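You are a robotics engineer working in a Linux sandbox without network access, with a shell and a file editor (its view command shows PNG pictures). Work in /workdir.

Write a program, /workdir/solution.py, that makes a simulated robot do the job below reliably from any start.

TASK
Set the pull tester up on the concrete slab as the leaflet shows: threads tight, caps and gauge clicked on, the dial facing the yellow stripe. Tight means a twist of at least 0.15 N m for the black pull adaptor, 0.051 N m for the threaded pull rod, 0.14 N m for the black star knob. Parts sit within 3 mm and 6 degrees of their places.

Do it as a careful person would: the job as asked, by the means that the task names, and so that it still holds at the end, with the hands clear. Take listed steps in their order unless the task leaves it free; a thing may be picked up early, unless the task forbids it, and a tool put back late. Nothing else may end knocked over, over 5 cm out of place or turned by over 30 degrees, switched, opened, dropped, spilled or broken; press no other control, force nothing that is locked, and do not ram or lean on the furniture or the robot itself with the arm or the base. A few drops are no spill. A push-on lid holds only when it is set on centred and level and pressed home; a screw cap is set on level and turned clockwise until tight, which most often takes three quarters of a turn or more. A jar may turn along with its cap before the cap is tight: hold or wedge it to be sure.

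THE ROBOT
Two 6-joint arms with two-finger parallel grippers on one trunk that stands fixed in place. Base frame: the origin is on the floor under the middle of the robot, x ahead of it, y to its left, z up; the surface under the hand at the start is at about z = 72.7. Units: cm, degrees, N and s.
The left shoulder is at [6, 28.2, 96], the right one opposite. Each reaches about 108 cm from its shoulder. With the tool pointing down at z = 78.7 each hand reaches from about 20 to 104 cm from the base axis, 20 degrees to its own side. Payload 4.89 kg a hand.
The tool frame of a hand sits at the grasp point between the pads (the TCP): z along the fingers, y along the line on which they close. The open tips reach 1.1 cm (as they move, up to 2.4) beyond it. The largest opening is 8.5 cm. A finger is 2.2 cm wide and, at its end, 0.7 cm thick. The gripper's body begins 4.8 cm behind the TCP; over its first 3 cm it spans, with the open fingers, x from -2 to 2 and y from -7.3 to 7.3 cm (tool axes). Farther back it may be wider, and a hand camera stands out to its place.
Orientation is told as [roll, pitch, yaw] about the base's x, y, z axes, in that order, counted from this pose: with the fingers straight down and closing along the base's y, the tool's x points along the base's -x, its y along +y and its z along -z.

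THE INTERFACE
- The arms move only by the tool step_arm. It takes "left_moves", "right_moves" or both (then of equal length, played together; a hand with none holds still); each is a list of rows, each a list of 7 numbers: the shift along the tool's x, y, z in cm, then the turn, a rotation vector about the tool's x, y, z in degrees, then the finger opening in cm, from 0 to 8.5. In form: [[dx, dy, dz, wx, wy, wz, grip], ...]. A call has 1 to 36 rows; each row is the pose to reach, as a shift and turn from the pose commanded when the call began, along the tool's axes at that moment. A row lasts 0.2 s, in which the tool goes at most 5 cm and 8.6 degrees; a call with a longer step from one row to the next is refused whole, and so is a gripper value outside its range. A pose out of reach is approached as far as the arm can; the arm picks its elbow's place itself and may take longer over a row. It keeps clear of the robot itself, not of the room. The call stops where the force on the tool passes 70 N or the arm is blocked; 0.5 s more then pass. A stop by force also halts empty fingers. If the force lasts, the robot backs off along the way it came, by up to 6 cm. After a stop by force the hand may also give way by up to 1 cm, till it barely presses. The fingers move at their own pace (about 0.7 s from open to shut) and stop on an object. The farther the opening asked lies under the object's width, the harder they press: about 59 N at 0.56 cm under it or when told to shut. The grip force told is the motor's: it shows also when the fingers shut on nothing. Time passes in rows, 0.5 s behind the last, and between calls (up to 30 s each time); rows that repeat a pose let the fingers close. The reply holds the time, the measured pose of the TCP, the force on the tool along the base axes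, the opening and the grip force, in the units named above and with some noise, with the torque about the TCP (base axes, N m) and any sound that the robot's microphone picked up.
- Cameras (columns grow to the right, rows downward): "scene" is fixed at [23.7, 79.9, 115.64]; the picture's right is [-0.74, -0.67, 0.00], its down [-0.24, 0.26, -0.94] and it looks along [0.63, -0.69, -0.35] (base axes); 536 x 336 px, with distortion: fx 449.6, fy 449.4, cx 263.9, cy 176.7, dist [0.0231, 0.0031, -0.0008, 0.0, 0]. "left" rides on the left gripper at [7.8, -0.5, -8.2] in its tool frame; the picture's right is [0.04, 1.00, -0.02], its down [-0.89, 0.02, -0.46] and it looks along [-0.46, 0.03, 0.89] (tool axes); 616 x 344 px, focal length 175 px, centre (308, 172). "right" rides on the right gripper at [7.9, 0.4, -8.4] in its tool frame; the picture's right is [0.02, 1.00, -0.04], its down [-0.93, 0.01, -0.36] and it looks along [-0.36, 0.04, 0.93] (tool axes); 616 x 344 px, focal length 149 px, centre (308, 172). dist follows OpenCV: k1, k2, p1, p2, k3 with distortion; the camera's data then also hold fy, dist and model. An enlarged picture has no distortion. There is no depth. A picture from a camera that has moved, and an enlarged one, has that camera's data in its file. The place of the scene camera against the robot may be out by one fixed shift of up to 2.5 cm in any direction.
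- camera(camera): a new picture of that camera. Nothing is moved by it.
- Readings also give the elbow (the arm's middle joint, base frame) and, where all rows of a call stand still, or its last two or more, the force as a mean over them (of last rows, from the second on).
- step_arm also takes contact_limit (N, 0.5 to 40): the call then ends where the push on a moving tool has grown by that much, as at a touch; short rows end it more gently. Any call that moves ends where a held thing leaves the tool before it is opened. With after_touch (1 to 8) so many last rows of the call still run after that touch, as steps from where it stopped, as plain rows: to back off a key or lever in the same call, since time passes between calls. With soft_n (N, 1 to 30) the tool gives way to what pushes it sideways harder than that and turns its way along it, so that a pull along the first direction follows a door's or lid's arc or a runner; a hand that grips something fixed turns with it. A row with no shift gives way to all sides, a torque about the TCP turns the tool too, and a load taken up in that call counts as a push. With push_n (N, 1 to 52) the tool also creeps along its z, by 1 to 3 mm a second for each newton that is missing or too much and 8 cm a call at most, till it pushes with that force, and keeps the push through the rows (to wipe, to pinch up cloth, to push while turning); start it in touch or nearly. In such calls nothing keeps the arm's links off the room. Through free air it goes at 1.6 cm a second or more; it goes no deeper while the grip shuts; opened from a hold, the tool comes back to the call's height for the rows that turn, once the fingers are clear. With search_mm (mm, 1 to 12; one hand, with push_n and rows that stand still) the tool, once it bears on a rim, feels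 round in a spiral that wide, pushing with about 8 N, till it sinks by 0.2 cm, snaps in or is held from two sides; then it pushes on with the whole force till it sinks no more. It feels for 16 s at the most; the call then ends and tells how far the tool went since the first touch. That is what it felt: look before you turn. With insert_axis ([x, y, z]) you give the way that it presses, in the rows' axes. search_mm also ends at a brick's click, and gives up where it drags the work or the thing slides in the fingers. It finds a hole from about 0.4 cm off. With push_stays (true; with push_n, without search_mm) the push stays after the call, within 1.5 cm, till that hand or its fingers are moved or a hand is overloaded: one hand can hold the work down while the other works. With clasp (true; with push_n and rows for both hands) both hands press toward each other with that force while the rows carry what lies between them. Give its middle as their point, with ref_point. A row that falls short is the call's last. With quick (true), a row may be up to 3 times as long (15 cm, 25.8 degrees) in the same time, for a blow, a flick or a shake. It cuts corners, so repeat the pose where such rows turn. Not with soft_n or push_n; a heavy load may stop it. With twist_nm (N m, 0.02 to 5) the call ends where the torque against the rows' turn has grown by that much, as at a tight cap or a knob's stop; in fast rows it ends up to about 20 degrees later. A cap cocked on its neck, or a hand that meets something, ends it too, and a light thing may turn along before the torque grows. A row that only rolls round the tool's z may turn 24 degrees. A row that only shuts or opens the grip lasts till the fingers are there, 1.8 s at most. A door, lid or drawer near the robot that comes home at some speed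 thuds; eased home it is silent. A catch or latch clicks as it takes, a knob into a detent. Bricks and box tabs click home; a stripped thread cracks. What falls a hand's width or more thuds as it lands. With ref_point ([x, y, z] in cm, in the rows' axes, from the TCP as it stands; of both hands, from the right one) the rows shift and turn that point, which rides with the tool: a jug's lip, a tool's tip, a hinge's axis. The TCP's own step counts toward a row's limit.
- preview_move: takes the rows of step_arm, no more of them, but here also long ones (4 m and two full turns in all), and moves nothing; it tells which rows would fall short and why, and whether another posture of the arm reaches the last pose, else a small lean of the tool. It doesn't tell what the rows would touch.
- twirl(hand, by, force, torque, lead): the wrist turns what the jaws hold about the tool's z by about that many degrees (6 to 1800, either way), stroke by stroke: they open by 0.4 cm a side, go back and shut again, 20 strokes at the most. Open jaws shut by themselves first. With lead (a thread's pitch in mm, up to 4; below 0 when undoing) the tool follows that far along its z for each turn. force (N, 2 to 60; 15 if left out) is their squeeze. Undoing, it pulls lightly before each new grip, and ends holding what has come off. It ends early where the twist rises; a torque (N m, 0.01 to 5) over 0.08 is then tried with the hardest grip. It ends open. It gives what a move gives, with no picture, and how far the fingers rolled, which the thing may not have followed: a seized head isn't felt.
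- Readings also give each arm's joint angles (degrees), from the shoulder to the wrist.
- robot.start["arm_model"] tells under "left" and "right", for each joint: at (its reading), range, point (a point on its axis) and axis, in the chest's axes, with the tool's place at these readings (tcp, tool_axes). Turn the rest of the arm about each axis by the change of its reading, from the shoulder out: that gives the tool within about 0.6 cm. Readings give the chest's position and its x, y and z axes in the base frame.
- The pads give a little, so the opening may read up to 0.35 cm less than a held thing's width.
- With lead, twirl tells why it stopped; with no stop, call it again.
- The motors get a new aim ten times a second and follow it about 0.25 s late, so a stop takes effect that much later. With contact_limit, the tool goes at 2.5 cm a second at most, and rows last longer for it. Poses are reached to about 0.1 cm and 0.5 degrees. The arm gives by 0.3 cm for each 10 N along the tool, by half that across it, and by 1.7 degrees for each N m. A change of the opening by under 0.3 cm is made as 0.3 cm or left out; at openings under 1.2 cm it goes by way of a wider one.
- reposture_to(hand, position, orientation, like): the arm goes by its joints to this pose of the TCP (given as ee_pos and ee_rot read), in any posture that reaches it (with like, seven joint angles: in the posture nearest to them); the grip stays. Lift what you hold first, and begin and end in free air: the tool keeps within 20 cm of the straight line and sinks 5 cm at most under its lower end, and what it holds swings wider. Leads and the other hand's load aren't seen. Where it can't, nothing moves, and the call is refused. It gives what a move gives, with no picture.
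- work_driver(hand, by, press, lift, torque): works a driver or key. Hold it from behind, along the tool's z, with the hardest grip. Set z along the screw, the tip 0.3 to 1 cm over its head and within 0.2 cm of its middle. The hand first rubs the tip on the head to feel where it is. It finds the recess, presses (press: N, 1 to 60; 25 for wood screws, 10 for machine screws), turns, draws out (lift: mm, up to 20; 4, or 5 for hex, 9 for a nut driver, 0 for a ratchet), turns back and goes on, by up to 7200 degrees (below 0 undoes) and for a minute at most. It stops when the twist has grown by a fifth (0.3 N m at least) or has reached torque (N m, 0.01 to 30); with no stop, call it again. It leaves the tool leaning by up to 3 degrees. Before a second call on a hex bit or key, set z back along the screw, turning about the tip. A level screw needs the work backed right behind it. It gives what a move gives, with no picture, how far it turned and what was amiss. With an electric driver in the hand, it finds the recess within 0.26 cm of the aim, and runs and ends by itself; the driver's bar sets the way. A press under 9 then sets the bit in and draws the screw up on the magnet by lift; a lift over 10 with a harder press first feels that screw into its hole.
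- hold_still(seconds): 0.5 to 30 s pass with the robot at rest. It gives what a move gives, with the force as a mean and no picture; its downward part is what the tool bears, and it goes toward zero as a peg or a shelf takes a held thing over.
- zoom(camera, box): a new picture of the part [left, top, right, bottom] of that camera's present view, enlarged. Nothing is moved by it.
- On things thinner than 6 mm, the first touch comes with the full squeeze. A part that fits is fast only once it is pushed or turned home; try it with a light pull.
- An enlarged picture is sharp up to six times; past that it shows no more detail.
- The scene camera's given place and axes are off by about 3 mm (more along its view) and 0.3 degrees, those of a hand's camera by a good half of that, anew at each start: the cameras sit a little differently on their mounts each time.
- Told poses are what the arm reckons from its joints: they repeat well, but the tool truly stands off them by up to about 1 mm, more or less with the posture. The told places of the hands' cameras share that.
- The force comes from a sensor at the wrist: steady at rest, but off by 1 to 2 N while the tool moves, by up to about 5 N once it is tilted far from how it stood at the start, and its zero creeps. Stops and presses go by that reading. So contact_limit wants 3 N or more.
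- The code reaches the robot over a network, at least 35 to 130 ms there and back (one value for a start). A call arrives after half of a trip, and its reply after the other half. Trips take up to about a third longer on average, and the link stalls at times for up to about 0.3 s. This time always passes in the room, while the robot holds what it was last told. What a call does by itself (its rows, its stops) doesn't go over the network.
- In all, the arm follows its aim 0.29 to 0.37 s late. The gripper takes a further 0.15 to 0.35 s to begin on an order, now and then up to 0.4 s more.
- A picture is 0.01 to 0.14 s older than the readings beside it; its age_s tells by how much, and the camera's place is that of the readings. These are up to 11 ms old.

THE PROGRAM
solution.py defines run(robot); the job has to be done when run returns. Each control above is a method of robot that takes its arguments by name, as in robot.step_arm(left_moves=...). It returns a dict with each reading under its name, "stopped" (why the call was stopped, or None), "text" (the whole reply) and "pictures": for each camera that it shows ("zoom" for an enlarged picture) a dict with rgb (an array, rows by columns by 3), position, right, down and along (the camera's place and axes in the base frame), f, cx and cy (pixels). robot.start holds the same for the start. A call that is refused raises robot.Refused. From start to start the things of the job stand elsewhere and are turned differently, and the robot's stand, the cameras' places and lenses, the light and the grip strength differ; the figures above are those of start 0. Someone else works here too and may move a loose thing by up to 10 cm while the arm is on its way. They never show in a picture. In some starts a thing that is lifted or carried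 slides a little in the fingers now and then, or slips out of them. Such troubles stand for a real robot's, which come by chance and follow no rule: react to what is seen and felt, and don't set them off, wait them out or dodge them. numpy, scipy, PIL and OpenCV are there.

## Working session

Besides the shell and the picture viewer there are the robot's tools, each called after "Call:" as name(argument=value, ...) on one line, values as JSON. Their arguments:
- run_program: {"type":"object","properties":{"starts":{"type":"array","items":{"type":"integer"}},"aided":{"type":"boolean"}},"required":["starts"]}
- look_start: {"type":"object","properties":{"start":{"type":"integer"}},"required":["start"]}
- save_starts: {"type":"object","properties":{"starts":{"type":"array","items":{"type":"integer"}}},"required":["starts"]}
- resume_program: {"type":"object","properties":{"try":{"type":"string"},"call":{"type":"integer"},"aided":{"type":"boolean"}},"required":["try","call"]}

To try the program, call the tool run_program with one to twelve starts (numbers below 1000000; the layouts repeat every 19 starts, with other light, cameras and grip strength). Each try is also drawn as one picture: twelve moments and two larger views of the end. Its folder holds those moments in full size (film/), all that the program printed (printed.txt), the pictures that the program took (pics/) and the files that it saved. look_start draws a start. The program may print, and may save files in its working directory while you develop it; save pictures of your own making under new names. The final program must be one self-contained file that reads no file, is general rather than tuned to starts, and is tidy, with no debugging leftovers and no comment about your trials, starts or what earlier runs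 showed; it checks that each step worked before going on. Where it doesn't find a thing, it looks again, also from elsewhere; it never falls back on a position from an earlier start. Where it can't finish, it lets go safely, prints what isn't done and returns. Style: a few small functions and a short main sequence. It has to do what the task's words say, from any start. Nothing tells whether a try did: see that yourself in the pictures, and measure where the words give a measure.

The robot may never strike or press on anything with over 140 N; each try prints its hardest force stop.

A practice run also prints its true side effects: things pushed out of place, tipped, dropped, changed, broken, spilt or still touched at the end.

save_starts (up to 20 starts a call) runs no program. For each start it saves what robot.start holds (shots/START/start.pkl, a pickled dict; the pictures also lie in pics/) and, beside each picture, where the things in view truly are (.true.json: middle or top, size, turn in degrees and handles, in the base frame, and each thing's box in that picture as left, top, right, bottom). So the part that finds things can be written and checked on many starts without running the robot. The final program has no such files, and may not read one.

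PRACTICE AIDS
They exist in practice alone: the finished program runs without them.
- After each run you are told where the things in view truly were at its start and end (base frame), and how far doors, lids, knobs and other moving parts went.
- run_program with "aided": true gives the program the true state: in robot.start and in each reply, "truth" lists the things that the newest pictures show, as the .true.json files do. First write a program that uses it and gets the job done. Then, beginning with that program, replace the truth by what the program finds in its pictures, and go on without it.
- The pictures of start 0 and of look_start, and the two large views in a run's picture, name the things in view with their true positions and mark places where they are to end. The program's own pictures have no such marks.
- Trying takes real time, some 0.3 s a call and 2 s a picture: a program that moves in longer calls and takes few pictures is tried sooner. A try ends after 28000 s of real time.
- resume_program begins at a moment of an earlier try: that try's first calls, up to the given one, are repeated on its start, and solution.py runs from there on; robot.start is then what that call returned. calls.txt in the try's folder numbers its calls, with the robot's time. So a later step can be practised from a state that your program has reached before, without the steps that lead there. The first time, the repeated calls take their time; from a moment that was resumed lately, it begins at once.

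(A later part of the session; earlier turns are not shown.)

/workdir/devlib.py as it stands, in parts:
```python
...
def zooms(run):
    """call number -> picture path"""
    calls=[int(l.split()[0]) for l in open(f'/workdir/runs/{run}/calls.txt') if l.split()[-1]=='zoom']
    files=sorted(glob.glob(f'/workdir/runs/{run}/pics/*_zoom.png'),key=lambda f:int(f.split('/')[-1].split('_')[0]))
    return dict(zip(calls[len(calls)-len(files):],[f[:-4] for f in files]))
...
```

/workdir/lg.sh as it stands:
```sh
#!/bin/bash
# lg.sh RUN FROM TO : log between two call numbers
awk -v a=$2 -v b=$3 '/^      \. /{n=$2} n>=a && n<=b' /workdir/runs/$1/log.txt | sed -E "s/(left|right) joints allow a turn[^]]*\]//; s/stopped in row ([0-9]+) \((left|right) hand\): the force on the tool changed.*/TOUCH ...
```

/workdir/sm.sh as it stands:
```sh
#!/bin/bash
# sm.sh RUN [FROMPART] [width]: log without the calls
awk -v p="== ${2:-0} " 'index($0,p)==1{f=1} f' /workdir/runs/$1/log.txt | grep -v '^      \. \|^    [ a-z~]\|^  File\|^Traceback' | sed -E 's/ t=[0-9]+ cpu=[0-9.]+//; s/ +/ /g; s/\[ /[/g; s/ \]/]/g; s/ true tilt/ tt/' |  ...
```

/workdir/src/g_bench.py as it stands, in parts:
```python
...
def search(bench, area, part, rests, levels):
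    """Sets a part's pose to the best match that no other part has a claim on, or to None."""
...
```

```bash
cd /workdir && for s in 0 9 12 13; do echo "--- $s"; grep -v '^      \. \|^    [ a-z~]\|^  File\|^Traceback' runs/020_start$s/log.txt | grep 'plan_\|search' | sed -E 's/ +/ /g; s/\[ /[/g; s/ \]/]/g' | cut -c1-150; done
```

```text
--- 0
 search [114 t=152 cpu=5.9] bridge q 0.67 [84.7 42.29 72.67] yaw 170.1 tilt 0.0 err [0. 0.09 -0.05] true tilt 0
 search [114 t=152 cpu=4.9] foot plate q 0.60 [68.57 33.59 72.67] yaw 131.7 tilt 0.0 err [0.07 0.09 -0.01] true tilt 0
 search [114 t=152 cpu=0.8] pull rod q 0.53 [91.64 -25.06 74.31] yaw -96.2 tilt 0.0 err [-0.06 0.04 -0.06] true tilt 0
 search [114 t=152 cpu=8.3] load cell q 0.61 [87.52 25.98 72.67] yaw 75.9 tilt 0.0 err [-0.04 0.01 0.01] true tilt 0
 search [114 t=152 cpu=0.5] leg q 0.52 [91.86 -19.4 74.31] yaw -91.7 tilt 0.0 err [-0.04 -0. 0.01] true tilt 0
 search [114 t=152 cpu=0.2] leg q 0.52 [92.08 -13.75 74.31] yaw -92.4 tilt 0.0 err [0.08 0.05 0.01] true tilt 0
 search [114 t=152 cpu=5.1] gauge q 0.47 [105.58 -12.77 73.8] yaw -40.5 tilt 90.0 err [-0.41 -0.41 -0.] true tilt 90
 search [114 t=152 cpu=1.6] star knob q 0.65 [71.39 -33.16 73.6] yaw 58.0 tilt 0.0 err [-0.01 0.04 -0.07] true tilt 0
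 search [114 t=152 cpu=1.6] adaptor q 0.50 [97.63 -6.03 72.67] yaw -144.0 tilt 0.0 err [0.03 0.07 0.01] true tilt 0
 search [114 t=152 cpu=0.6] ball cage q 0.65 [83.83 -13.97 74.41] yaw -88.9 tilt 0.0 err [0.03 0.03 -0.01] true tilt 0
 search [114 t=152 cpu=0.3] washer q 0.86 [83.62 -20.67 74.41] yaw -92.0 tilt 0.0 err [0.02 0.03 -0.03] true tilt 0
 search [114 t=152 cpu=0.2] washer q 0.84 [83.37 -27.33 74.41] yaw -92.0 tilt 0.0 err [-0.03 0.07 -0.03] true tilt 0
 search [114 t=152 cpu=0.7] cap q 0.76 [65.38 -9.49 72.67] yaw -1.6 tilt 0.0 err [0.08 0.11 -0.06] true tilt 0
 search [114 t=152 cpu=0.5] cap q 0.73 [105.63 6.68 72.67] yaw -1.0 tilt 0.0 err [0.13 0.08 -0.06] true tilt 0
 plan_seating [114 t=152 cpu=0.1] foot plate left grasp [0. 0. 2.11] pick [68.57 33.59 74.79] yaw -48.3 tilt 0.0 put [85.04 8.42 80.92] yaw -84.4 tilt
 plan_seating [114 t=152 cpu=0.1] adaptor right grasp [0.48 -0.83 3.9] pick [96.75 -5.64 76.58] yaw 156.0 tilt 30.0 put [85.14 7.47 82.71] yaw -84.4 t
 plan_seating [114 t=152 cpu=0.7] pull rod right grasp [0.08 -0.32 11.42] pick [91.32 -25.11 85.73] yaw 8.8 tilt 20.0 put [84.74 8.31 92.37] yaw 20.6 
 plan_seating [114 t=152 cpu=0.5] leg right grasp [0.45 0.12 6.32] pick [91.96 -19.86 80.63] yaw -76.7 tilt 30.0 put [83.91 15.41 85.23] yaw 170.6 til
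 plan_seating [114 t=152 cpu=0.2] leg right grasp [0.04 -0.16 6.43] pick [91.93 -13.79 80.74] yaw 12.6 tilt 10.0 put [85.62 1.39 85.34] yaw 50.6 tilt 
 plan_seating [114 t=152 cpu=0.1] bridge left grasp [3.58 -0. 2.11] pick [81.18 42.9 74.79] yaw -9.9 tilt 0.0 put [84.69 11.98 88.07] yaw -84.4 tilt 0
 plan_seating [114 t=152 cpu=0.1] cap left grasp [0. 0. 2.51] pick [65.38 -9.49 75.19] yaw -31.6 tilt 0.0 put [84.36 15.34 90.11] yaw -39.4 tilt 0.0
 plan_seating [114 t=152 cpu=0.3] cap None
 plan_relay !! neither hand has a way to take it [114] fits [0.2 0.2 0.2]
--- 9
 search [114 t=153 cpu=6.3] bridge q 0.72 [84.65 33.96 72.62] yaw 81.6 tilt 0.0 err [-0.05 0.06 0.05] true tilt 0
 search [114 t=153 cpu=5.2] foot plate q 0.66 [72.94 29.49 72.62] yaw 68.8 tilt 0.0 err [0.04 -0.01 -0.03] true tilt 0
 search [114 t=153 cpu=0.8] pull rod q 0.60 [88.27 -26.31 74.35] yaw -95.1 tilt 0.0 err [-0.03 0.09 0.01] true tilt 0
 search [114 t=153 cpu=8.7] load cell q 0.68 [93.53 34.01 72.62] yaw -12.3 tilt 0.0 err [-0.08 0.02 0.03] true tilt 0
 search [114 t=153 cpu=0.5] leg q 0.60 [88.11 -14.44 74.35] yaw -88.3 tilt 0.0 err [-0.09 0.06 0.01] true tilt 0
 search [114 t=153 cpu=0.2] leg q 0.56 [88.19 -20.38 74.35] yaw 177.1 tilt 0.0 err [-0.11 0.02 0.01] true tilt 0
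 search [114 t=153 cpu=5.0] gauge q 0.52 [99. -22.15 73.81] yaw 172.0 tilt 90.0 err [2.22 0.58 0.01] true tilt 90
 search [114 t=153 cpu=1.8] star knob q 0.69 [93.62 -46.08 72.62] yaw -111.3 tilt 0.0 err [-0.08 0.02 0.05] true tilt 0
 search [114 t=153 cpu=1.4] adaptor q 0.50 [70.14 3.44 72.62] yaw 27.4 tilt 0.0 err [-0.06 0.04 0.05] true tilt 0
 search [114 t=153 cpu=0.5] ball cage q 0.72 [79.56 -22.04 74.46] yaw 60.7 tilt 0.0 err [-0.04 0.06 -0.04] true tilt 0
 search [114 t=153 cpu=0.3] washer q 0.93 [79.5 -15.08 74.46] yaw -89.2 tilt 0.0 err [-0.1 0.02 0.03] true tilt 0
 search [114 t=153 cpu=0.1] washer q 0.92 [79.66 -29.11 74.46] yaw -89.2 tilt 0.0 err [-0.04 0.09 0.03] true tilt 0
 search [114 t=153 cpu=0.7] cap q 0.82 [67.81 -12.59 73.6] yaw 111.3 tilt 0.0 err [-0.09 0.01 0.01] true tilt 0
 search [114 t=153 cpu=0.5] cap q 0.77 [73.61 -43.19 72.62] yaw -0.2 tilt 0.0 err [0.01 0.01 0.04] true tilt 0
 plan_seating [114 t=153 cpu=0.1] foot plate left grasp [0. 0. 2.06] pick [72.94 29.49 74.68] yaw 68.8 tilt 0.0 put [84.16 6.07 81.14] yaw -75.8 tilt 
 plan_seating [114 t=153 cpu=0.1] adaptor left grasp [0. 0. 4.04] pick [70.14 3.44 76.66] yaw 27.4 tilt 0.0 put [84.16 6.07 83.12] yaw -15.8 tilt 0.0
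 plan_seating [114 t=153 cpu=0.3] pull rod right grasp [-0. -0.15 11.94] pick [88.12 -26.29 86.29] yaw -5.1 tilt 10.0 put [84.02 5.99 93.29] yaw 29.2 
 plan_seating [114 t=153 cpu=0.4] leg right grasp [0.25 0.15 6.6] pick [88.26 -14.68 80.96] yaw -58.3 tilt 20.0 put [82.09 13.24 85.8] yaw 164.2 tilt 
 plan_seating [114 t=153 cpu=0.2] leg right grasp [0.14 0.04 6.64] pick [88.04 -20.41 80.99] yaw 12.1 tilt 10.0 put [85.84 -1.12 85.84] yaw 44.2 tilt 
 plan_seating [114 t=153 cpu=0.1] bridge left grasp [-3.76 0. 2.06] pick [84.11 30.24 74.68] yaw 81.6 tilt 0.0 put [83.23 9.72 88.67] yaw -75.8 tilt 0
 plan_seating [114 t=153 cpu=0.1] cap left grasp [0. 0. 2.52] pick [67.81 -12.59 76.12] yaw -38.7 tilt 0.0 put [82.37 13.16 90.85] yaw -30.8 tilt 0.0
 plan_seating [114 t=153 cpu=0.2] cap right grasp [-0.31 0.08 2.7] pick [73.29 -43.1 75.33] yaw -15.2 tilt 10.0 put [85.71 -1.25 91.04] yaw 44.2 tilt 
 plan_seating [114 t=153 cpu=0.0] load cell left grasp [0. 0. 2.94] pick [93.53 34.01 75.57] yaw -12.3 tilt 0.0 put [84.16 6.07 91.27] yaw -165.8 tilt
 plan_seating [114 t=153 cpu=0.3] washer right grasp [0.24 -0.14 1.82] pick [79.36 -15.32 76.28] yaw 60.8 tilt 10.0 put [83.92 5.94 93.16] yaw 29.2 ti
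 plan_seating [114 t=153 cpu=0.1] ball cage right grasp [-0.08 0.26 1.82] pick [79.29 -21.99 76.28] yaw -11.3 tilt 10.0 put [83.92 5.94 93.7] yaw 29.2
 plan_seating [114 t=153 cpu=0.2] washer right grasp [-0. -0.27 1.82] pick [79.39 -29.12 76.28] yaw 0.8 tilt 10.0 put [83.92 5.94 94.34] yaw 29.2 tilt
 plan_seating [114 t=153 cpu=0.1] star knob right grasp [0. -0.18 2.97] pick [93.45 -46.01 75.6] yaw -21.3 tilt 20.0 put [84. 5.98 96.04] yaw 29.2 til
 plan_seating [114 t=153 cpu=0.0] gauge None
 plan_relay !! neither hand has a way to take it [114] fits [0.21 0.21 0.22]
--- 12
 search [114 t=143 cpu=6.3] bridge q 0.57 [41.84 30.63 72.3] yaw 88.4 tilt 0.0 err [0.04 0.03 0.01] true tilt 0
 search [114 t=143 cpu=5.1] foot plate q 0.62 [30.68 23.18 72.3] yaw 84.6 tilt 0.0 err [0.08 0.08 -0.06] true tilt 0
 search [114 t=143 cpu=0.8] pull rod q 0.54 [48.98 -31.62 74.] yaw -23.4 tilt 0.0 err [0.08 0.08 -0.04] true tilt 0
 search [114 t=143 cpu=8.3] load cell q 0.53 [57.74 24.13 72.3] yaw -4.2 tilt 0.0 err [0.03 0.03 -0.02] true tilt 0
 search [114 t=143 cpu=0.5] leg q 0.53 [50.87 -20.12 74.] yaw -103.6 tilt 0.0 err [0.07 -0.02 -0.02] true tilt 0
 search [114 t=143 cpu=0.2] leg q 0.52 [49.89 -25.89 74.] yaw -105.1 tilt 0.0 err [-0.01 0.01 -0.02] true tilt 0
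 search [114 t=143 cpu=5.4] gauge q 0.46 [33.94 -23.3 74.42] yaw 170.9 tilt 90.0 err [0.64 -1.19 0.02] true tilt 90
 search [114 t=143 cpu=1.4] star knob q 0.59 [31.07 0.14 72.3] yaw 8.4 tilt 0.0 err [0.07 0.04 -0.] true tilt 0
 search [114 t=143 cpu=1.5] adaptor q 0.45 [42.56 -47.18 72.3] yaw 58.6 tilt 0.0 err [0.06 0.02 -0.] true tilt 0
 search [114 t=143 cpu=0.6] ball cage q 0.63 [42.43 -19.24 74.1] yaw 48.2 tilt 0.0 err [0.13 0.06 -0.01] true tilt 0
 search [114 t=143 cpu=0.3] washer q 0.89 [40.17 -32.88 74.1] yaw -48.4 tilt 0.0 err [0.07 0.02 -0.03] true tilt 0
 search [114 t=143 cpu=0.2] washer q 0.84 [41.29 -26.08 74.1] yaw -42.3 tilt 0.0 err [0.09 0.02 -0.03] true tilt 0
 search [114 t=143 cpu=1.0] cap q 0.69 [23.58 -41.03 72.3] yaw -0.1 tilt 0.0 err [0.08 -0.03 0.] true tilt 0
 search [114 t=143 cpu=0.7] cap q 0.63 [58.21 -7.28 72.3] yaw -5.9 tilt 0.0 err [0.01 0.02 0.] true tilt 0
 plan_seating [114 t=143 cpu=0.1] foot plate left grasp [-4.53 0. 2.26] pick [30.26 18.68 74.56] yaw -95.4 tilt 10.0 put [46.03 -3.09 80.92] yaw -92.6
 plan_seating [114 t=143 cpu=0.1] adaptor right grasp [0. 0. 4.01] pick [42.56 -47.18 76.31] yaw -1.4 tilt 0.0 put [46.24 1.43 82.67] yaw 27.4 tilt 0.
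 plan_seating [114 t=143 cpu=0.0] pull rod right grasp [-0. 0. 11.82] pick [48.98 -31.62 85.81] yaw -8.4 tilt 0.0 put [46.24 1.43 92.71] yaw 27.4 tilt
 plan_seating [114 t=143 cpu=0.1] leg right grasp [0. 0. 6.6] pick [50.87 -20.12 80.59] yaw 31.4 tilt 0.0 put [46.57 8.63 85.36] yaw 42.4 tilt 0.0
 plan_seating [114 t=143 cpu=0.1] leg right grasp [0. 0. 6.6] pick [49.89 -25.89 80.59] yaw -0.1 tilt 0.0 put [45.91 -5.77 85.36] yaw 42.4 tilt 0.0
 plan_seating [114 t=143 cpu=0.1] bridge left grasp [3.71 -0. 2.07] pick [41.95 34.34 74.37] yaw 88.4 tilt 0.0 put [46.07 -2.27 88.15] yaw -92.6 tilt 
 plan_seating [114 t=143 cpu=0.2] cap right grasp [1.3 0.35 2.45] pick [24.88 -40.68 74.75] yaw 14.9 tilt 40.0 put [47.56 9.54 90.23] yaw 42.4 tilt 40
 plan_seating [114 t=143 cpu=0.2] cap right grasp [0. -0. 2.51] pick [58.21 -7.28 74.81] yaw 174.1 tilt 0.0 put [45.91 -5.77 90.29] yaw 42.4 tilt 0.0
 plan_seating [114 t=143 cpu=0.0] load cell left grasp [0. 0. 2.94] pick [57.74 24.13 75.24] yaw -4.2 tilt 0.0 put [46.24 1.43 90.72] yaw 177.4 tilt 0
 plan_seating [114 t=143 cpu=0.0] washer right grasp [-0. 0. 1.61] pick [40.17 -32.88 75.71] yaw -3.4 tilt 0.0 put [46.24 1.43 92.35] yaw 27.4 tilt 0.
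 plan_seating [114 t=143 cpu=0.0] ball cage right grasp [-0. 0. 1.61] pick [42.43 -19.24 75.71] yaw 48.2 tilt 0.0 put [46.24 1.43 92.88] yaw 27.4 tilt
 plan_seating [114 t=143 cpu=0.0] washer right grasp [0. 0. 1.61] pick [41.29 -26.08 75.71] yaw 2.7 tilt 0.0 put [46.24 1.43 93.52] yaw 27.4 tilt 0.0
 plan_seating [114 t=143 cpu=0.0] star knob left grasp [-0. -0. 3.] pick [31.07 0.14 75.3] yaw -21.6 tilt 0.0 put [46.24 1.43 95.44] yaw -32.6 tilt 0.
 plan_seating [114 t=143 cpu=0.0] gauge None
 plan_relay !! neither hand has a way to take it [114] fits [0.41 0.41 0.43]
--- 13
 search [112 t=138 cpu=6.2] bridge q 0.73 [74.01 32.73 73.58] yaw 133.0 tilt 0.0 err [-0.09 0.03 -0.11] true tilt 0
 search [112 t=138 cpu=5.0] foot plate q 0.80 [60.49 31.34 73.58] yaw 109.8 tilt 0.0 err [-0.11 0.14 -0.09] true tilt 0
 search [112 t=138 cpu=0.8] pull rod q 0.61 [77.88 -12. 75.27] yaw -148.5 tilt 0.0 err [-0.02 0.2 -0.04] true tilt 0
 search [112 t=138 cpu=8.3] load cell q 0.74 [89.24 44.61 73.58] yaw 80.3 tilt 0.0 err [-0. -0.02 -0.04] true tilt 0
 search [112 t=138 cpu=0.5] leg q 0.62 [78.08 -17.88 75.27] yaw -102.0 tilt 0.0 err [-0.02 0.22 -0.13] true tilt 0
 search [112 t=138 cpu=0.2] leg q 0.55 [78.29 -23.77 75.27] yaw 47.1 tilt 0.0 err [-0.01 0.13 -0.13] true tilt 0
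 search [112 t=138 cpu=5.5] gauge q 0.53 [91.49 1.84 74.75] yaw 54.3 tilt 90.0 err [-0.02 0.15 -0.05] true tilt 90
 search [112 t=138 cpu=1.9] star knob q 0.68 [75.16 -40.89 73.58] yaw 17.7 tilt 0.0 err [0.06 0.11 -0.02] true tilt 0
 search [112 t=138 cpu=1.5] adaptor q 0.53 [101.63 -26.4 73.58] yaw 0.9 tilt 0.0 err [0.03 0.2 -0.02] true tilt 0
 search [112 t=138 cpu=0.7] ball cage q 0.67 [69.87 -26.69 75.37] yaw -51.9 tilt 0.0 err [0.07 0.21 -0.13] true tilt 0
 search [112 t=138 cpu=0.3] washer q 0.89 [69.62 -19.81 75.37] yaw -88.0 tilt 0.0 err [0.02 0.09 -0.06] true tilt 0
 search [112 t=138 cpu=0.2] washer q 0.89 [69.39 -12.87 75.37] yaw 107.0 tilt 0.0 err [-0.01 0.13 -0.06] true tilt 0
 search [112 t=138 cpu=1.0] cap q 0.76 [58.97 -13.44 74.53] yaw -113.7 tilt 0.0 err [-0.03 0.16 -0.07] true tilt 0
 search [112 t=138 cpu=0.7] cap q 0.71 [93.21 -16.29 73.58] yaw -0.8 tilt 0.0 err [0.01 0.21 -0.02] true tilt 0
 plan_seating [112 t=138 cpu=0.1] foot plate left grasp [-0. -0. 2.07] pick [60.49 31.34 75.64] yaw -70.2 tilt 0.0 put [76.25 7.19 82.02] yaw -91.9 ti
 plan_seating [112 t=138 cpu=0.1] adaptor right grasp [-0.57 0. 3.92] pick [101.05 -26.41 77.49] yaw 0.9 tilt 20.0 put [75.74 6.92 83.87] yaw 28.1 til
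 plan_seating [112 t=138 cpu=0.1] pull rod right grasp [0. 0. 11.85] pick [77.88 -12. 87.12] yaw 16.5 tilt 0.0 put [76.25 7.19 94.04] yaw 28.1 tilt 0.
 plan_seating [112 t=138 cpu=0.4] leg left grasp [-0.04 -0.15 6.6] pick [77.95 -17.82 81.86] yaw -27.0 tilt 10.0 put [76.36 14.5 86.66] yaw -31.9 tilt
 plan_seating [112 t=138 cpu=0.1] leg right grasp [-0. 0. 6.61] pick [78.29 -23.77 81.88] yaw 2.1 tilt 0.0 put [76.01 -0.04 86.67] yaw 43.1 tilt 0.0
 plan_seating [112 t=138 cpu=0.1] bridge left grasp [3.72 -0. 2.07] pick [71.48 35.45 75.64] yaw -47.0 tilt 0.0 put [76.37 10.91 89.47] yaw -91.9 tilt
 plan_seating [112 t=138 cpu=0.1] cap left grasp [0. -0. 2.52] pick [58.97 -13.44 77.04] yaw -38.7 tilt 0.0 put [76.48 14.42 91.62] yaw -46.9 tilt 0.0
 plan_seating [112 t=138 cpu=0.1] cap right grasp [0. 0. 2.52] pick [93.21 -16.29 76.09] yaw 14.2 tilt 0.0 put [76.01 -0.04 91.62] yaw 43.1 tilt 0.0
 plan_seating [112 t=138 cpu=0.0] load cell left grasp [0. 0. 2.94] pick [89.24 44.61 76.52] yaw -99.7 tilt 0.0 put [76.25 7.19 92.04] yaw -1.9 tilt 0
 plan_seating [112 t=138 cpu=0.1] washer right grasp [0. 0. 1.61] pick [69.62 -19.81 76.98] yaw 2.0 tilt 0.0 put [76.25 7.19 93.68] yaw 28.1 tilt 0.0
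 plan_seating [112 t=138 cpu=0.1] ball cage right grasp [0. 0. 1.61] pick [69.87 -26.69 76.98] yaw -15.9 tilt 0.0 put [76.25 7.19 94.22] yaw 28.1 tilt
 plan_seating [112 t=138 cpu=0.2] washer right grasp [-0. -0. 1.61] pick [69.39 -12.87 76.98] yaw 47.0 tilt 0.0 put [76.25 7.19 94.85] yaw 28.1 tilt 0
 plan_seating [112 t=138 cpu=0.1] star knob right grasp [0. 0. 3.] pick [75.16 -40.89 76.58] yaw -12.3 tilt 0.0 put [76.25 7.19 96.79] yaw 28.1 tilt 0
 plan_seating [112 t=138 cpu=0.0] gauge None
 plan_relay !! neither hand has a way to take it [112] fits [0.26 0.25 0.25]
```

```bash
cd /workdir && ./sm.sh 020_start5 13 | head -40; echo; ./sm.sh 020_start18 13; echo; ./sm.sh 020_start15 8; ./lg.sh 020_start15 468 474 130;  echo; ./sm.sh 020_start8 3; ./lg.sh 020_start8 304 310 130
```

```text
== 13 gauge call 731 t=1274.3
 plan_seating [731] gauge right grasp [-1.31 0. 0.48] pick [72.05 -37.34 75.48] yaw 2.0 tilt 30.0 put [62.65 11.1 93.2] yaw -172.9 tilt 60.0
 inspect [735] gauge q [0.64 0.68 0.06] [72.57 -37.43 74.17] yaw -39.7 tilt 90.0 err [-0.05 -0.05 -0.03] tt 90
 plan_seating [735] gauge None
 plan_relay [735] gauge right grasp [-1.3 0. -0.28] pick [72.36 -37.25 75.47] yaw -39.7 tilt 0.0 put [80.21 -2.18 75.47] yaw 140.0 tilt 0.0
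 inspect [739] gauge q [0.56 0.65 0.07] [72.55 -37.43 74.12] yaw 131.5 tilt 92.4 err [-0.07 -0.05 -0.03] tt 90
 slide_in_hand [749] gauge q [0.75 0.78 0.73] [0. 0. 0.] [0. 0. 0.] err [-0.09 0.08 -0.04] tt 88
 lower [751] True off [0.06 0.05 0.06]
 plan_seating [753] gauge None
 plan_relay [753] gauge right grasp [-1.3 0. -0.28] pick [80.27 -2.13 75.53] yaw 140.1 tilt 0.1 put [80.21 -2.18 75.47] yaw 140.0 tilt 0.0
 inspect [756] gauge q [0.59 0.69 0.12] [80.07 -2.01 74.18] yaw -60.9 tilt 92.5 err [-0.01 -0.09 0.03] tt 90
 slide_in_hand [763] gauge q [0.78 0.78 0.72] [0. 0. 0.] [0. 0. 0.] err [-0.12 -0.02 -0.02] tt 87
 lower [765] True off [0.07 0. 0.11]
 plan_seating [767] gauge None
 plan_relay [767] gauge right grasp [-1.3 -0. -0.28] pick [80.29 -2.18 75.58] yaw 140.0 tilt 0.3 put [80.21 -2.18 75.47] yaw 140.0 tilt 0.0
 inspect [770] gauge q [0.57 0.67 0.11] [80.01 -2.12 74.22] yaw -61.3 tilt 93.0 err [0.03 -0.1 0.08] tt 90
 slide_in_hand [777] gauge q [0.77 0.79 0.75] [0. 0. 0.] [0. 0. 0.] err [-0.06 0.08 -0.04] tt 87
 lower [779] True off [0.03 -0.04 0.16]
 plan_seating [781] gauge None
 plan_relay [781] gauge right grasp [-1.3 -0. -0.28] pick [80.24 -2.22 75.64] yaw 140.0 tilt 0.1 put [80.21 -2.18 75.47] yaw 140.0 tilt 0.0
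 inspect [784] gauge q [0.56 0.65 0.11] [79.98 -2.07 74.27] yaw -64.1 tilt 93.2 err [0. -0.05 0.13] tt 90
 slide_in_hand [791] gauge q [0.78 0.78 0.68] [0. 0. 0.] [0. 0. 0.] err [-0.04 -0.02 0.04] tt 87
 lower [793] True off [0.02 -0.04 0.23]
 plan_seating [795] gauge None
 plan_relay [795] gauge right grasp [-1.3 0. -0.28] pick [80.23 -2.22 75.7] yaw 140.0 tilt 0.2 put [80.21 -2.18 75.47] yaw 140.0 tilt 0.0
 inspect [798] gauge q [0.54 0.61 0.11] [79.99 -2.11 74.33] yaw -66.4 tilt 93.7 err [0.01 -0.09 0.2] tt 90
 slide_in_hand [805] gauge q [0.77 0.76 0.72] [0. 0. 0.] [0. 0. 0.] err [-0.05 -0.01 -0.] tt 86
 lower [807] True off [0.03 0.04 0.31]
The gauge: neither hand reaches it from above.
 search [822] gauge q 0.53 [79.82 -1.9 74.17] yaw 138.8 tilt 90.0 err [-0.18 0. -0.03] tt 90
 plan_seating [822] gauge None
 plan_relay [822] gauge right grasp [-1.3 -0. -0.28] pick [80.03 -2.08 75.47] yaw 138.8 tilt 0.0 put [80.21 -2.18 75.47] yaw 140.0 tilt 0.0
 inspect [825] gauge q [0.64 0.71 0.12] [79.91 -1.97 74.13] yaw -49.7 tilt 92.0 err [-0.08 -0.06 -0.03] tt 90
 slide_in_hand [832] gauge q [0.78 0.79 0.77] [0. 0. 0.] [0. 0. 0.] err [-0.06 0.03 -0.05] tt 88
 lower [834] True off [0.06 0. 0.02]
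 plan_seating [836] gauge None
 plan_relay [836] gauge right grasp [-1.3 0. -0.28] pick [80.27 -2.17 75.5] yaw 139.8 tilt 0.2 put [80.21 -2.18 75.47] yaw 140.0 tilt 0.0
 inspect [839] gauge q [0.62 0.71 0.13] [80.05 -2.02 74.15] yaw -56.4 tilt 92.3 err [-0.03 -0. -0.01] tt 90
 slide_in_hand [846] gauge q [0.79 0.78 0.75] [0. 0. 0.] [0. 0. 0.] err [-0.11 0.01 -0.07] tt 88
 lower [848] True off [0.07 0. 0.07]

== 13 gauge call 775 t=1322.4
 plan_seating [775] gauge right grasp [-1.32 -0. 0.48] pick [63.02 -29.51 76.33] yaw 0.2 tilt 30.0 put [55.9 0.04 93.95] yaw -94.3 tilt 60.0
 inspect [779] gauge q [0.39 0.58 0.08] [63.49 -29.53 75.07] yaw -166.5 tilt 87.2 err [2.24 -0.03 -0.18] tt 93
 slide_in_hand [789] gauge q [0.72 0.78 0.69] [0. 0. 0.] [0. 0. 0.] err [0.12 0.01 -2.22] tt 180
 lower [791] False off [0.01 0.01 -0.61]
 slide_in_hand [793] gauge q [0.69 0.8 0.76] [0. 0. 0.] [0. 0. 0.] err [0.05 0.09 0.9] tt 180 (old)
 lower [795] False off [-0.03 0.02 -0.6]
 slide_in_hand [797] gauge q [0.76 0.77 0.67] SLID [-0.09 0.02 0.05] [-0.02 -0.09 0.06] err [0.14 0.1 0.78] tt 180 (old)
 lower [799] False off [0.05 0.02 -0.66]
The gauge: it doesn't go onto its seat.
 search [813] gauge q 0.36 None TRUE [([36.6, -18.6, 75.4], 81), ([56.0, 1.3, 97.2], 180)]
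 persist !! the gauge isn't in place [813] fits [0.18 0.18 0.19]
 _run(robot)
<run_path>.Trouble: the gauge isn't in place
END EXC Trouble("the gauge isn't in place")

== 8 load cell call 461 t=871.2
 plan_seating [461] load cell left grasp [0. -0. 2.94] pick [57.96 29.88 76.09] yaw 58.2 tilt 0.0 put [74.99 -3.43 91.2] yaw -3.1 tilt 0.0
 sight_slab [466] left q 0.59 moved [-0.02 -0.02] 0.23 err [(([-0.03, 0.05]), (0.2))]
 inspect [469] load cell q [0.71 0.75 0.65] [57.96 29.96 73.15] yaw -121.5 tilt 0.0 err [-0.02 0. -0.] tt 0
The load cell: it slipped out of the fingers.
 search [486] load cell q 0.62 [55.32 23.65 76.05] yaw -110.5 tilt 180.0 err [-0. -0.03 -0.] tt 180
 plan_seating [486] load cell None
 plan_relay [486] load cell left grasp [1.16 -0. 0.68] pick [54.92 22.56 75.37] yaw -110.5 tilt 50.0 put [62.68 22. 76.38] yaw -0.0 tilt 40.0
 inspect [490] load cell q [0.69 0.71 0.5] [55.39 23.72 76.05] yaw -110.3 tilt 180.0 err [0.07 0.04 -0.] tt 180
 slide_in_hand [499] load cell q [0.74 0.67 0.61] [0. 0. 0.] [0. 0. 0.] err [0.06 0.02 -0.11] tt 90
 lower [501] True off [0.05 0. -0.02]
 plan_seating [503] load cell left grasp [0.97 0. 2.82] pick [64.87 22. 76.18] yaw 0.4 tilt 49.8 put [74. -3.4 91.09] yaw -2.8 tilt 40.0
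 inspect [505] load cell q [0.63 0.69 0.5] [61.99 21.96 75.21] yaw 36.4 tilt 90.3 err [-0.04 -0.03 -0.05] tt 90
 slide_in_hand [515] load cell q [0.69 0.47 0.21] SLID [-0.12 0. -0.15] [0.05 7.75 -0.02] err [-2.86 0.1 0.4] tt 3
 lower [521] False off [-0.31 0.05 5.68]
 slide_in_hand [523] load cell q [0.21 0.38 0.17] SLID [-0.29 0. -0.34] [-0. 6.18 -0.01] err [-2.79 0.15 0.06] tt 1
 lower [526] False off [0.04 0.04 6.06]
 slide_in_hand [528] load cell q [0.17 0.38 0.17] SLID [-0.29 0. -0.41] [0.03 6.08 0.02] err [-2.87 0.19 0.18] tt 3
 lower [531] False off [-0. -0.04 6.1]
The load cell: it doesn't go onto its seat.
 search [547] load cell q 0.36 None TRUE [([90.5, -22.7, 74.6], 0), ([75.3, -3.5, 96.6], 3)]
 persist !! the load cell isn't in place [547] fits [0.16 0.16 0.16]
 _run(robot)
<run_path>.Trouble: the load cell isn't in place
END EXC Trouble("the load cell isn't in place")
468 886.2 l  [58.04,29.94,79.58] [-0.2,0.0,58.0] F [-0.7,0.1,0.3] T 0.02 g 5.72 0.0 
  inspect [469 t=886 cpu=0.1] load cell q [0.71 0.75 0.65] [57.96 29.96 73.15] yaw -121.5 tilt 0.0 err [-0.02  0.   -0.  ] true ti
470 887.6 l  [58.05,29.91,79.58] [-0.2,0.0,58.5] F [-0.4,0.4,-0.1] T 0.03 g 5.72 0.0 
471 890.3 l {'contact_limit': 6} [58.01,29.99,76.12] [-0.2,0.0,58.5] F [-0.6,0.7,0.7] T 0.02 g 5.72 0.0 
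472 892.2 l  [57.97,29.99,76.12] [0.0,0.0,58.5] F [-1.4,1.0,3.0] T 0.02 g 4.16 48.1 
474 894.2 l  [58.05,29.96,79.48] [0.0,-0.1,58.5] F [0.3,0.5,-3.9] T 0.01 g 4.16 48.4 

== 3 leg call 299 t=617.9
 plan_seating [299] leg right grasp [0. 0. 6.23] pick [94.12 -24.06 80.84] yaw -36.8 tilt 0.0 put [75.42 5.41 85.19] yaw 8.8 tilt 0.0
 inspect [303] leg q [0.59 0.62 0.39] [94.04 -23.99 74.61] yaw 173.2 tilt 0.0 err [-0.06 0.11 0.05] tt 0
The leg: it slipped out of the fingers.
 search [322] leg q 0.47 [81.35 -2.3 74.15] yaw -126.0 tilt 90.0 err [0.08 0.03 0.05] tt 90
 plan_seating [322] leg None
 plan_relay !! neither hand has a way to take it [322] fits [0.13 0.13 0.14]
The leg: neither hand has a way to take it.
 search [334] leg q 0.36 None TRUE [([78.6, -6.0, 74.1], 90), ([94.5, -29.4, 79.1], 0), ([80.4, -7.3, 74.1], 90)]
 persist !! the leg isn't in place [334] fits [0.09 0.09 0.14]
 _run(robot)
<run_path>.Trouble: the leg isn't in place
END EXC Trouble("the leg isn't in place")
304 626.5 r  [94.07,-23.97,87.21] [0.0,-0.2,-37.1] F [1.0,0.7,0.2] T 0.0 g 3.73 0.0 
305 630.7 r {'contact_limit': 6} [93.99,-24.04,80.83] [0.0,-0.2,-36.6] F [0.7,0.1,0.9] T 0.0 g 3.73 0.1 
306 632.6 r  [94.0,-24.03,80.84] [0.0,-0.2,-36.6] F [0.9,0.4,1.0] T 0.0 g 2.13 64.7 
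308 635.8 r  [94.11,-24.01,87.16] [0.0,0.5,-36.6] F [0.8,0.2,-2.1] T 0.0 g 2.13 65.0 
309 637.0 r  [93.69,-24.16,88.42] [0.0,0.5,-36.6] F [1.0,0.1,-2.2] T 0.01 g 2.13 64.8 
310 638.9 r  [81.61,-4.53,88.54] [0.2,0.2,-6.7] F [1.3,-0.3,0.3] T 0.0 g 0.0 50.9  stopped in row 6 (right hand): the held thing l
The leg: it slipped out of the fingers.
```

```bash
cd /workdir && ./lg.sh 020_start15 503 522 140; cat sheet.py; cat >> devlib.py <<'E'
def show(run,calls,w=400,cols=4,out='v1.jpg'):
    z=zooms(run); ims=[cv2.resize(np.array(Image.open(z[c]+'.png').convert('RGB')),(w,w*344//616)) for c in calls]
    return ims
def tile(ims,cols=4,out='v1.jpg'):
    ims=list(ims)+[0*ims[0]]*(-len(ims)%cols)
    Image.fromarray(np.vstack([np.hstack(ims[i:i+cols]) for i in range(0,len(ims),cols)])).save(out,quality=88)
E
cat > t1.py <<'E'
from devlib import *
z=zooms('020_start15'); print([c for c in z if 500<c<530])
tile(show('020_start15',[c for c in z if 500<c<524][:4])+show('020_start5',[735,739,756])+show('020_start18',[779]))
E
python3 t1.py
```

```text
503 956.2 l  [62.6,21.98,86.07] [0.3,-40.4,-0.1] F [-0.8,-0.6,0.1] T 0.02 g 5.8 0.0 
  plan_seating [503 t=956 cpu=0.0] load cell left grasp [0.97 0.   2.82] pick [64.87 22.   76.18] yaw 0.4 tilt 49.8 put [74.   -3.4  91.09] 
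504 959.5 l  [64.83,22.09,86.04] [-0.2,49.8,-0.2] F [-1.5,0.7,0.8] T 0.14 g 5.8 0.1 
  inspect [505 t=960 cpu=0.1] load cell q [0.63 0.69 0.5 ] [61.99 21.96 75.21] yaw 36.4 tilt 90.3 err [-0.04 -0.03 -0.05] true tilt 90
506 960.9 l  [64.83,22.08,86.05] [-0.5,50.2,-0.5] F [-1.2,0.9,0.2] T 0.16 g 5.8 0.1 
507 965.6 l {'contact_limit': 6} [64.83,21.98,78.12] [-0.5,50.2,-0.5] F [-1.4,0.9,0.4] T 0.17 g 5.8 0.1 
508 967.5 l {'contact_limit': 6} [64.85,22.01,76.16] [-0.5,50.2,-0.5] F [-1.0,0.9,1.1] T 0.16 g 5.8 0.0 
509 969.2 l  [64.85,22.01,76.17] [-0.5,50.2,-0.4] F [-0.7,0.8,1.1] T 0.18 g 4.16 48.5 
511 973.3 l  [64.87,21.95,86.05] [-0.1,50.4,-0.1] F [-1.3,0.7,-3.8] T 0.12 g 4.16 48.4 
512 975.0 l  [64.88,21.86,101.2] [-0.1,50.5,-0.1] F [-0.6,-0.1,-4.1] T 0.06 g 4.16 48.1 
513 978.5 l  [73.98,-3.41,101.13] [0.0,-40.0,-2.8] F [-0.7,-1.0,-4.0] T 0.07 g 4.16 48.4 
514 979.6 l  [74.0,-3.44,99.19] [0.0,-40.0,-2.7] F [0.0,-0.7,-4.0] T 0.05 g 4.16 48.7 
  slide_in_hand [515 t=980 cpu=0.2] load cell q [0.69 0.47 0.21] SLID [-0.12  0.   -0.15] [ 0.05  7.75 -0.02] err [-2.86  0.1   0.4 ] true t
516 981.2 l  [73.85,-3.36,97.47] [0.3,-47.8,-3.0] F [-1.1,-1.5,-3.3] T 0.14 g 4.16 48.3 
517 982.9 l {'contact_limit': 3.5} [73.83,-3.4,97.15] [0.3,-47.7,-3.1] F [-1.1,-0.4,-2.6] T 0.03 g 4.16 48.4  TOUCH
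518 1000.2 l {'push_n': 8,'search_mm': 4} [73.53,-3.49,96.85] [-0.2,-48.4,-2.8] F [-1.1,-4.0,4.9] T 0.04 g 4.16 49.0  the left tool went sin
519 1001.3 l  [73.54,-3.44,96.85] [-0.1,-48.3,-2.9] F [-1.4,-3.4,3.5] T 0.03 g 4.16 48.6 
520 1002.6 l {'contact_limit': 3.5} [73.54,-3.44,96.85] [-0.2,-48.3,-2.8] F [-0.6,-2.1,-0.4] T 0.1 g 4.16 48.0  TOUCH
521 1019.9 l {'push_n': 8,'search_mm': 4} [73.52,-3.35,96.82] [-0.1,-48.4,-3.5] F [-2.0,-1.1,3.3] T 0.1 g 4.16 48.5  the left tool went sinc
  lower [521 t=1020 cpu=0.1] False off [-0.31  0.05  5.68]
522 1021.4 l  [73.62,-3.39,98.22] [0.0,-48.1,-2.9] F [-0.7,-0.9,-3.2] T 0.07 g 4.16 48.4 
  slide_in_hand [523 t=1021 cpu=0.2] load cell q [0.21 0.38 0.17] SLID [-0.29  0.   -0.34] [-0.    6.18 -0.01] err [-2.79  0.15  0.06] true 
import sys
from PIL import Image, ImageDraw
def sheet(files,out,cols=3,scale=1.0,labels=None):
    ims=[Image.open(f).convert('RGB') if isinstance(f,str) else Image.fromarray(f) for f in files]
    w=int(max(i.width for i in ims)*scale);h=int(max(i.height for i in ims)*scale)
    rows=(len(ims)+cols-1)//cols
    S=Image.new('RGB',(w*cols,h*rows))
    for k,i in enumerate(ims):
        if scale!=1: i=i.resize((int(i.width*scale),int(i.height*scale)),Image.LANCZOS)
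        S.paste(i,((k%cols)*w,(k//cols)*h))
        l=labels[k] if labels else (files[k][-28:] if isinstance(files[k],str) else str(k))
        ImageDraw.Draw(S).text(((k%cols)*w+3,(k//cols)*h+2),l,fill=(0,255,255))
    S.save(out)
if __name__=='__main__':
    sheet(sys.argv[4:],sys.argv[1],int(sys.argv[2]),float(sys.argv[3]))
[505, 510, 515, 523, 528]
```

View /workdir/v1.jpg

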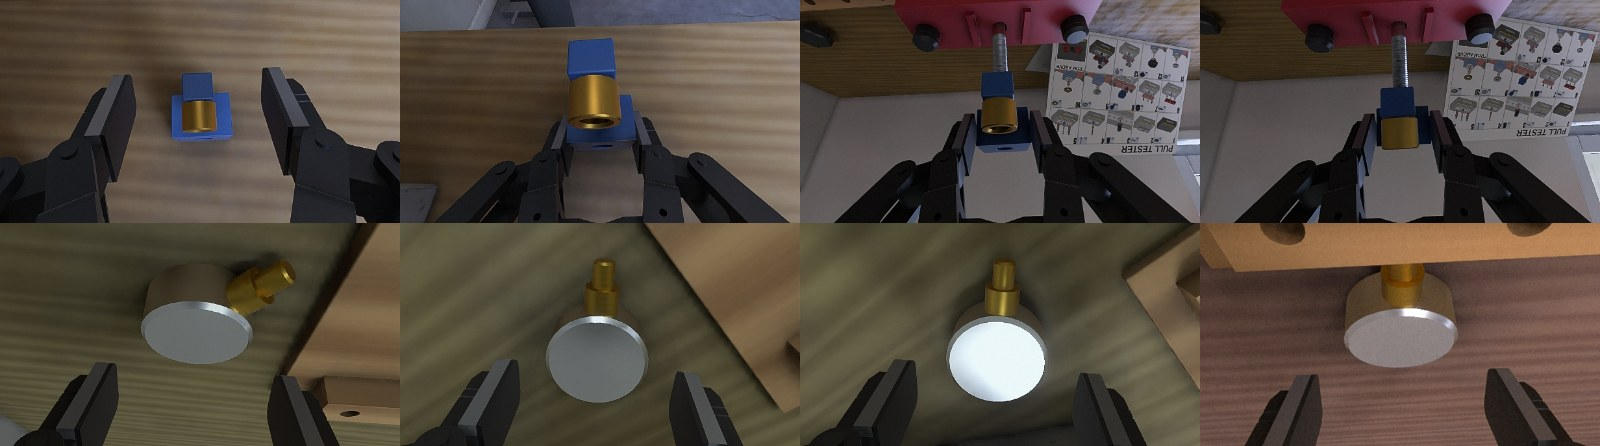

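```bash
cd /workdir && python3 - <<'E'
import re,glob
for f in sorted(glob.glob('runs/0[12][790]_*/log.txt')):
    for l in open(f):
        if 'slide_in_hand [' in l:
            m=re.search(r'err \[(.*?)\]',l); n=re.findall(r'\[([-\d. ]+)\]',l)
            v=[[float(x) for x in a.split()] for a in n]
            if len(v)>3 and (max(map(abs,v[1]))>.17 or max(map(abs,v[3]))>.25 or abs(v[2][1])>2): print(f[5:16],re.sub(' +',' ',l.strip())[14:170])
E
for s in 3 4 5 8 14 15 18; do echo "--- $s"; grep 'tighten \[' runs/020_start$s/log.txt | sed -E 's/ t=[0-9]+ cpu=[0-9.]+//; s/ +/ /g' | tr '\n' ';'; echo; grep 'heard' runs/020_start$s/log.txt | grep '^      \.' | sed -E 's/.*\. ([0-9]+) .* F (\[[^]]*\]).*heard(.*)/\1 \2\3/' | cut -c1-40 | tr '\n' ';'; echo; done
```

```text
020_start14 [476 t=864 cpu=0.2] load cell q [0.74 0.66 0.38] SLID [-0.03 0.02 0.44] [-0.02 -4.27 0.14] err [ 0.07 -0.01 -0.1 ] true tilt 4
020_start15 [390 t=751 cpu=0.2] bridge q [0.57 0.55 0.26] SLID [-0.02 0. 0.31] [-0.03 4.81 -0.02] err [ 0.07 -0.07 0.04] true tilt 5
020_start15 [515 t=980 cpu=0.2] load cell q [0.69 0.47 0.21] SLID [-0.12 0. -0.15] [ 0.05 7.75 -0.02] err [-2.86 0.1 0.4 ] true tilt 3
020_start15 [523 t=1021 cpu=0.2] load cell q [0.21 0.38 0.17] SLID [-0.29 0. -0.34] [-0. 6.18 -0.01] err [-2.79 0.15 0.06] true tilt 1
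020_start15 [528 t=1043 cpu=0.2] load cell q [0.17 0.38 0.17] SLID [-0.29 0. -0.41] [0.03 6.08 0.02] err [-2.87 0.19 0.18] true tilt 3
020_start18 [789 t=1346 cpu=0.1] gauge q [0.72 0.78 0.69] [0. 0. 0.] [0. 0. 0.] err [ 0.12 0.01 -2.22] true tilt 180
020_start18 [793 t=1353 cpu=0.1] gauge q [0.69 0.8 0.76] [0. 0. 0.] [0. 0. 0.] err [0.05 0.09 0.9 ] true tilt 180 (old)
020_start18 [797 t=1359 cpu=0.1] gauge q [0.76 0.77 0.67] SLID [-0.09 0.02 0.05] [-0.02 -0.09 0.06] err [0.14 0.1 0.78] true tilt 180 (old)
020_start4/ [150 t=252 cpu=0.1] adaptor q [0.72 0.77 0.75] [0. 0. 0.] [0. 0. 0.] err [ 0.04 0.06 -0.27] true tilt 0
--- 3
 tighten [200] True [0.14 0.03 0.54]; tighten [303] True [-0.05 0.06 0.16]; tighten [668] False [-0.43 -0.04 0.18]; tighten [717] True [-0.24 0.04 0.26];
398 [0.8, 0.1, -0.1]: snap stopped in ro;421 [0.4, 0.6, 1.8]: snap stopped in row;770 [-2.8, -0.7, 26.4]: snap;
--- 4
 tighten [223] True [-0.13 0.06 0.29]; tighten [311] True [-0.07 -0.06 0.14]; tighten [666] False [ 0.06 -0.01 0.19]; tighten [678] True [-0.01 -0.07 0.22];
411 [-3.6, -0.8, 28.0]: snap;449 [-4.0, -2.5, 41.3]: snap;737 [-4.6, -2.3, 36.5]: snap;
--- 5
 tighten [208] True [ 0. -0.03 0.52]; tighten [298] True [-0.02 0. 0.16]; tighten [648] False [ 0.01 -0.02 0.13]; tighten [715] False [ 0.04 -0.07 0.16]; tighten [727] True [-0.05 -0.02 0.22];
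395 [-1.2, -1.3, 19.5]: snap;434 [-1.3, 2.4, 17.7]: snap;
--- 8
 tighten [206] True [-0.1 0.05 0.61]; tighten [295] True [-0.01 0.1 0.14];

--- 14
 tighten [210] True [-0.14 -0.02 0.25]; tighten [320] True [-0.12 -0.06 0.13]; tighten [692] False [-0.1 -0.13 0.16]; tighten [721] True [-0.16 -0.04 0.2 ];
421 [-3.7, -1.2, 29.2]: snap;456 [-4.8, 0.4, 32.1]: snap;760 [-1.8, 0.6, 6.8]: snap;
--- 15
 tighten [246] True [ 0.04 -0.08 0.5 ]; tighten [334] True [ 0.01 -0.05 0.13];
416 [0.6, -3.3, -1.4]: snap stopped in r;457 [-3.2, -1.1, 21.2]: snap;476 [0.4, 0.7, -0.4]: thud stopped in ro;533 [-1.5, -0.7, 0.2]: thud;
--- 18
 tighten [199] True [-0.06 -0.06 0.28]; tighten [318] True [-0.01 0.07 0.24]; tighten [707] False [0.04 0.02 0.14]; tighten [771] True [-0.04 0.02 0.21];
422 [-5.1, 2.7, 30.9]: snap;474 [-1.0, -1.2, 21.8]: snap;801 [0.3, 0.3, 0.9]: thud;
```

```bash
cd /workdir && python3 - <<'E'
import re
for s in (3,4,14):
    part=None; out=[]
    for l in open(f'runs/020_start{s}/log.txt'):
        if l.startswith('== '): part=l.split()[2]; out.append('\n'+part) if part in('adaptor','pull','star') else 0
        if part in('adaptor','pull','star') and l.startswith('      . '):
            m=re.search(r'\] \[\S+ \S+ (\S+)\] F .* T (\S+) g (\S+) (\S+)',l)
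            if 'twist' in l or (float(m[4])>30 and abs(float(m[2]))>.02): out.append(f"{'*' if 'twist' in l else ''}{float(m[1]):.0f}:{m[2].replace('0.','.')}"+(f"({m[4]})" if 'twist' in l and 'stopped' in l else ''))
    print(s,' '.join(o for i,o in enumerate(out) if i%3==0 or o[0] in '*\n'))
E
```

```text
3 
adaptor *-143:.02 *-140:.01 *-138:.01 *-136:.02 *-134:.01 *-132:.02 *-130:.01 *-128:.03 *-127:.02 *-89:-.08(25.0) -89:.21 
pull -7:.03 *-83:.04 *-80:.02 *-79:.04 *-77:.04 *-75:.04 *-73:.04 *-71:.04 *-69:.06 *-67:.02 *-65:.06 *-62:.04 *-61:.04 *-59:.05 *-56:.04 *6:.02(14.4) 5:.16 
star 35:.03 *-83:.05 *-81:.04 *-79:.05 *-77:.04 *-75:.03 *-73:.04 *-71:.05 *-69:.03 *-67:.03 *-65:.02 *-63:.04 *-61:.03 *-59:.02 *-57:.05 *-45:-.05(24.6) -45:.03 -46:.14 -47:.14 -48:.14 -49:.14 -50:.15 -52:.14 -53:.15 -54:.15 -55:.15 -56:.16 -58:.16 -59:.16 -60:.17 -61:.17 -62:.15 -64:.19 -65:.17 -66:.17 -67:.19 -68:.18 *110:-.1(23.2) 110:.19 109:.2 108:.2 107:.2 106:.21 104:.22 103:.21 102:.23 100:.23 100:.24 98:.24 97:.23 96:.24 95:.24
4 
adaptor *-137:.03 *-135:.04 *-133:.04 *-132:.03 *-129:.04 *-127:.03 *-125:.04 *-82:-.15(17.4) -82:.18 -83:.19 -84:.19 -85:.21 -87:.21 -88:.21 -89:.2 -90:.21 -91:.21 -92:.22 
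pull 26:.03 *-92:.01 *-90:.03 *-88:.02 *-86:.03 *-84:.02 *-82:.04 *-80:.03 *-78:.02 *-76:.04 *-75:-.01 *16:-.04(18.6) 16:.05 15:.05 
star *-92:.02 *-90:.01 *-88:.01 *-86:.02 *-84:.0 *-82:.02 *-80:.0 *-78:.02 *-76:.03 *-74:.03 *-33:-.11(16.7) -34:.11 -35:.12 -36:.12 -37:.12 -38:.13 -40:.15 -41:.15 -42:.16 -43:.16 -45:.15 -46:.17 -47:.17 -48:.15 -49:.14 -51:.16 -52:.19 -53:.2 -54:.2 -56:.17 *123:-.16(16.8) 123:.2
14 
adaptor -1:-.03 13:-.03 *-104:-.01 *-103:-.02 *-100:-.01 *-98:-.05 *-97:-.04 *-95:-.02 *-92:-.02 *21:-.15(18.5) 21:-.04 20:.1 18:.12 17:.12 16:.11 
pull *-104:.0 *-102:-.02 *-101:-.01 *-98:-.01 *-97:-.02 *-94:.0 *-92:-.01 *-91:-.02 *-88:-.01 *-86:-.01 *-84:-.02 *-82:.0 *-65:-.04(25.8) -66:.03 -67:.03 -68:.04 -70:.03 -72:.03 -73:.04 -74:.05 
star -21:-.03 *-104:.02 *-102:-.02 *-100:-.02 *-98:.01 *-96:.01 *-94:.02 *-92:.02 *-90:.01 *-88:.0 *-86:-.02 *-84:-.04 *-82:.01 *-80:.0 *59:-.05(16.6) 59:.08 58:.09 57:.09 56:.11 54:.09 53:.12 52:.13 51:.13 49:.13 48:.12 47:.13 46:.13 45:.13 44:.13 42:.14 41:.14 40:.14 39:.11 38:.15 36:.12 *95:-.1(16.9) 95:.14 94:.16 92:.15 91:.15 90:.18 89:.17 87:.17
```

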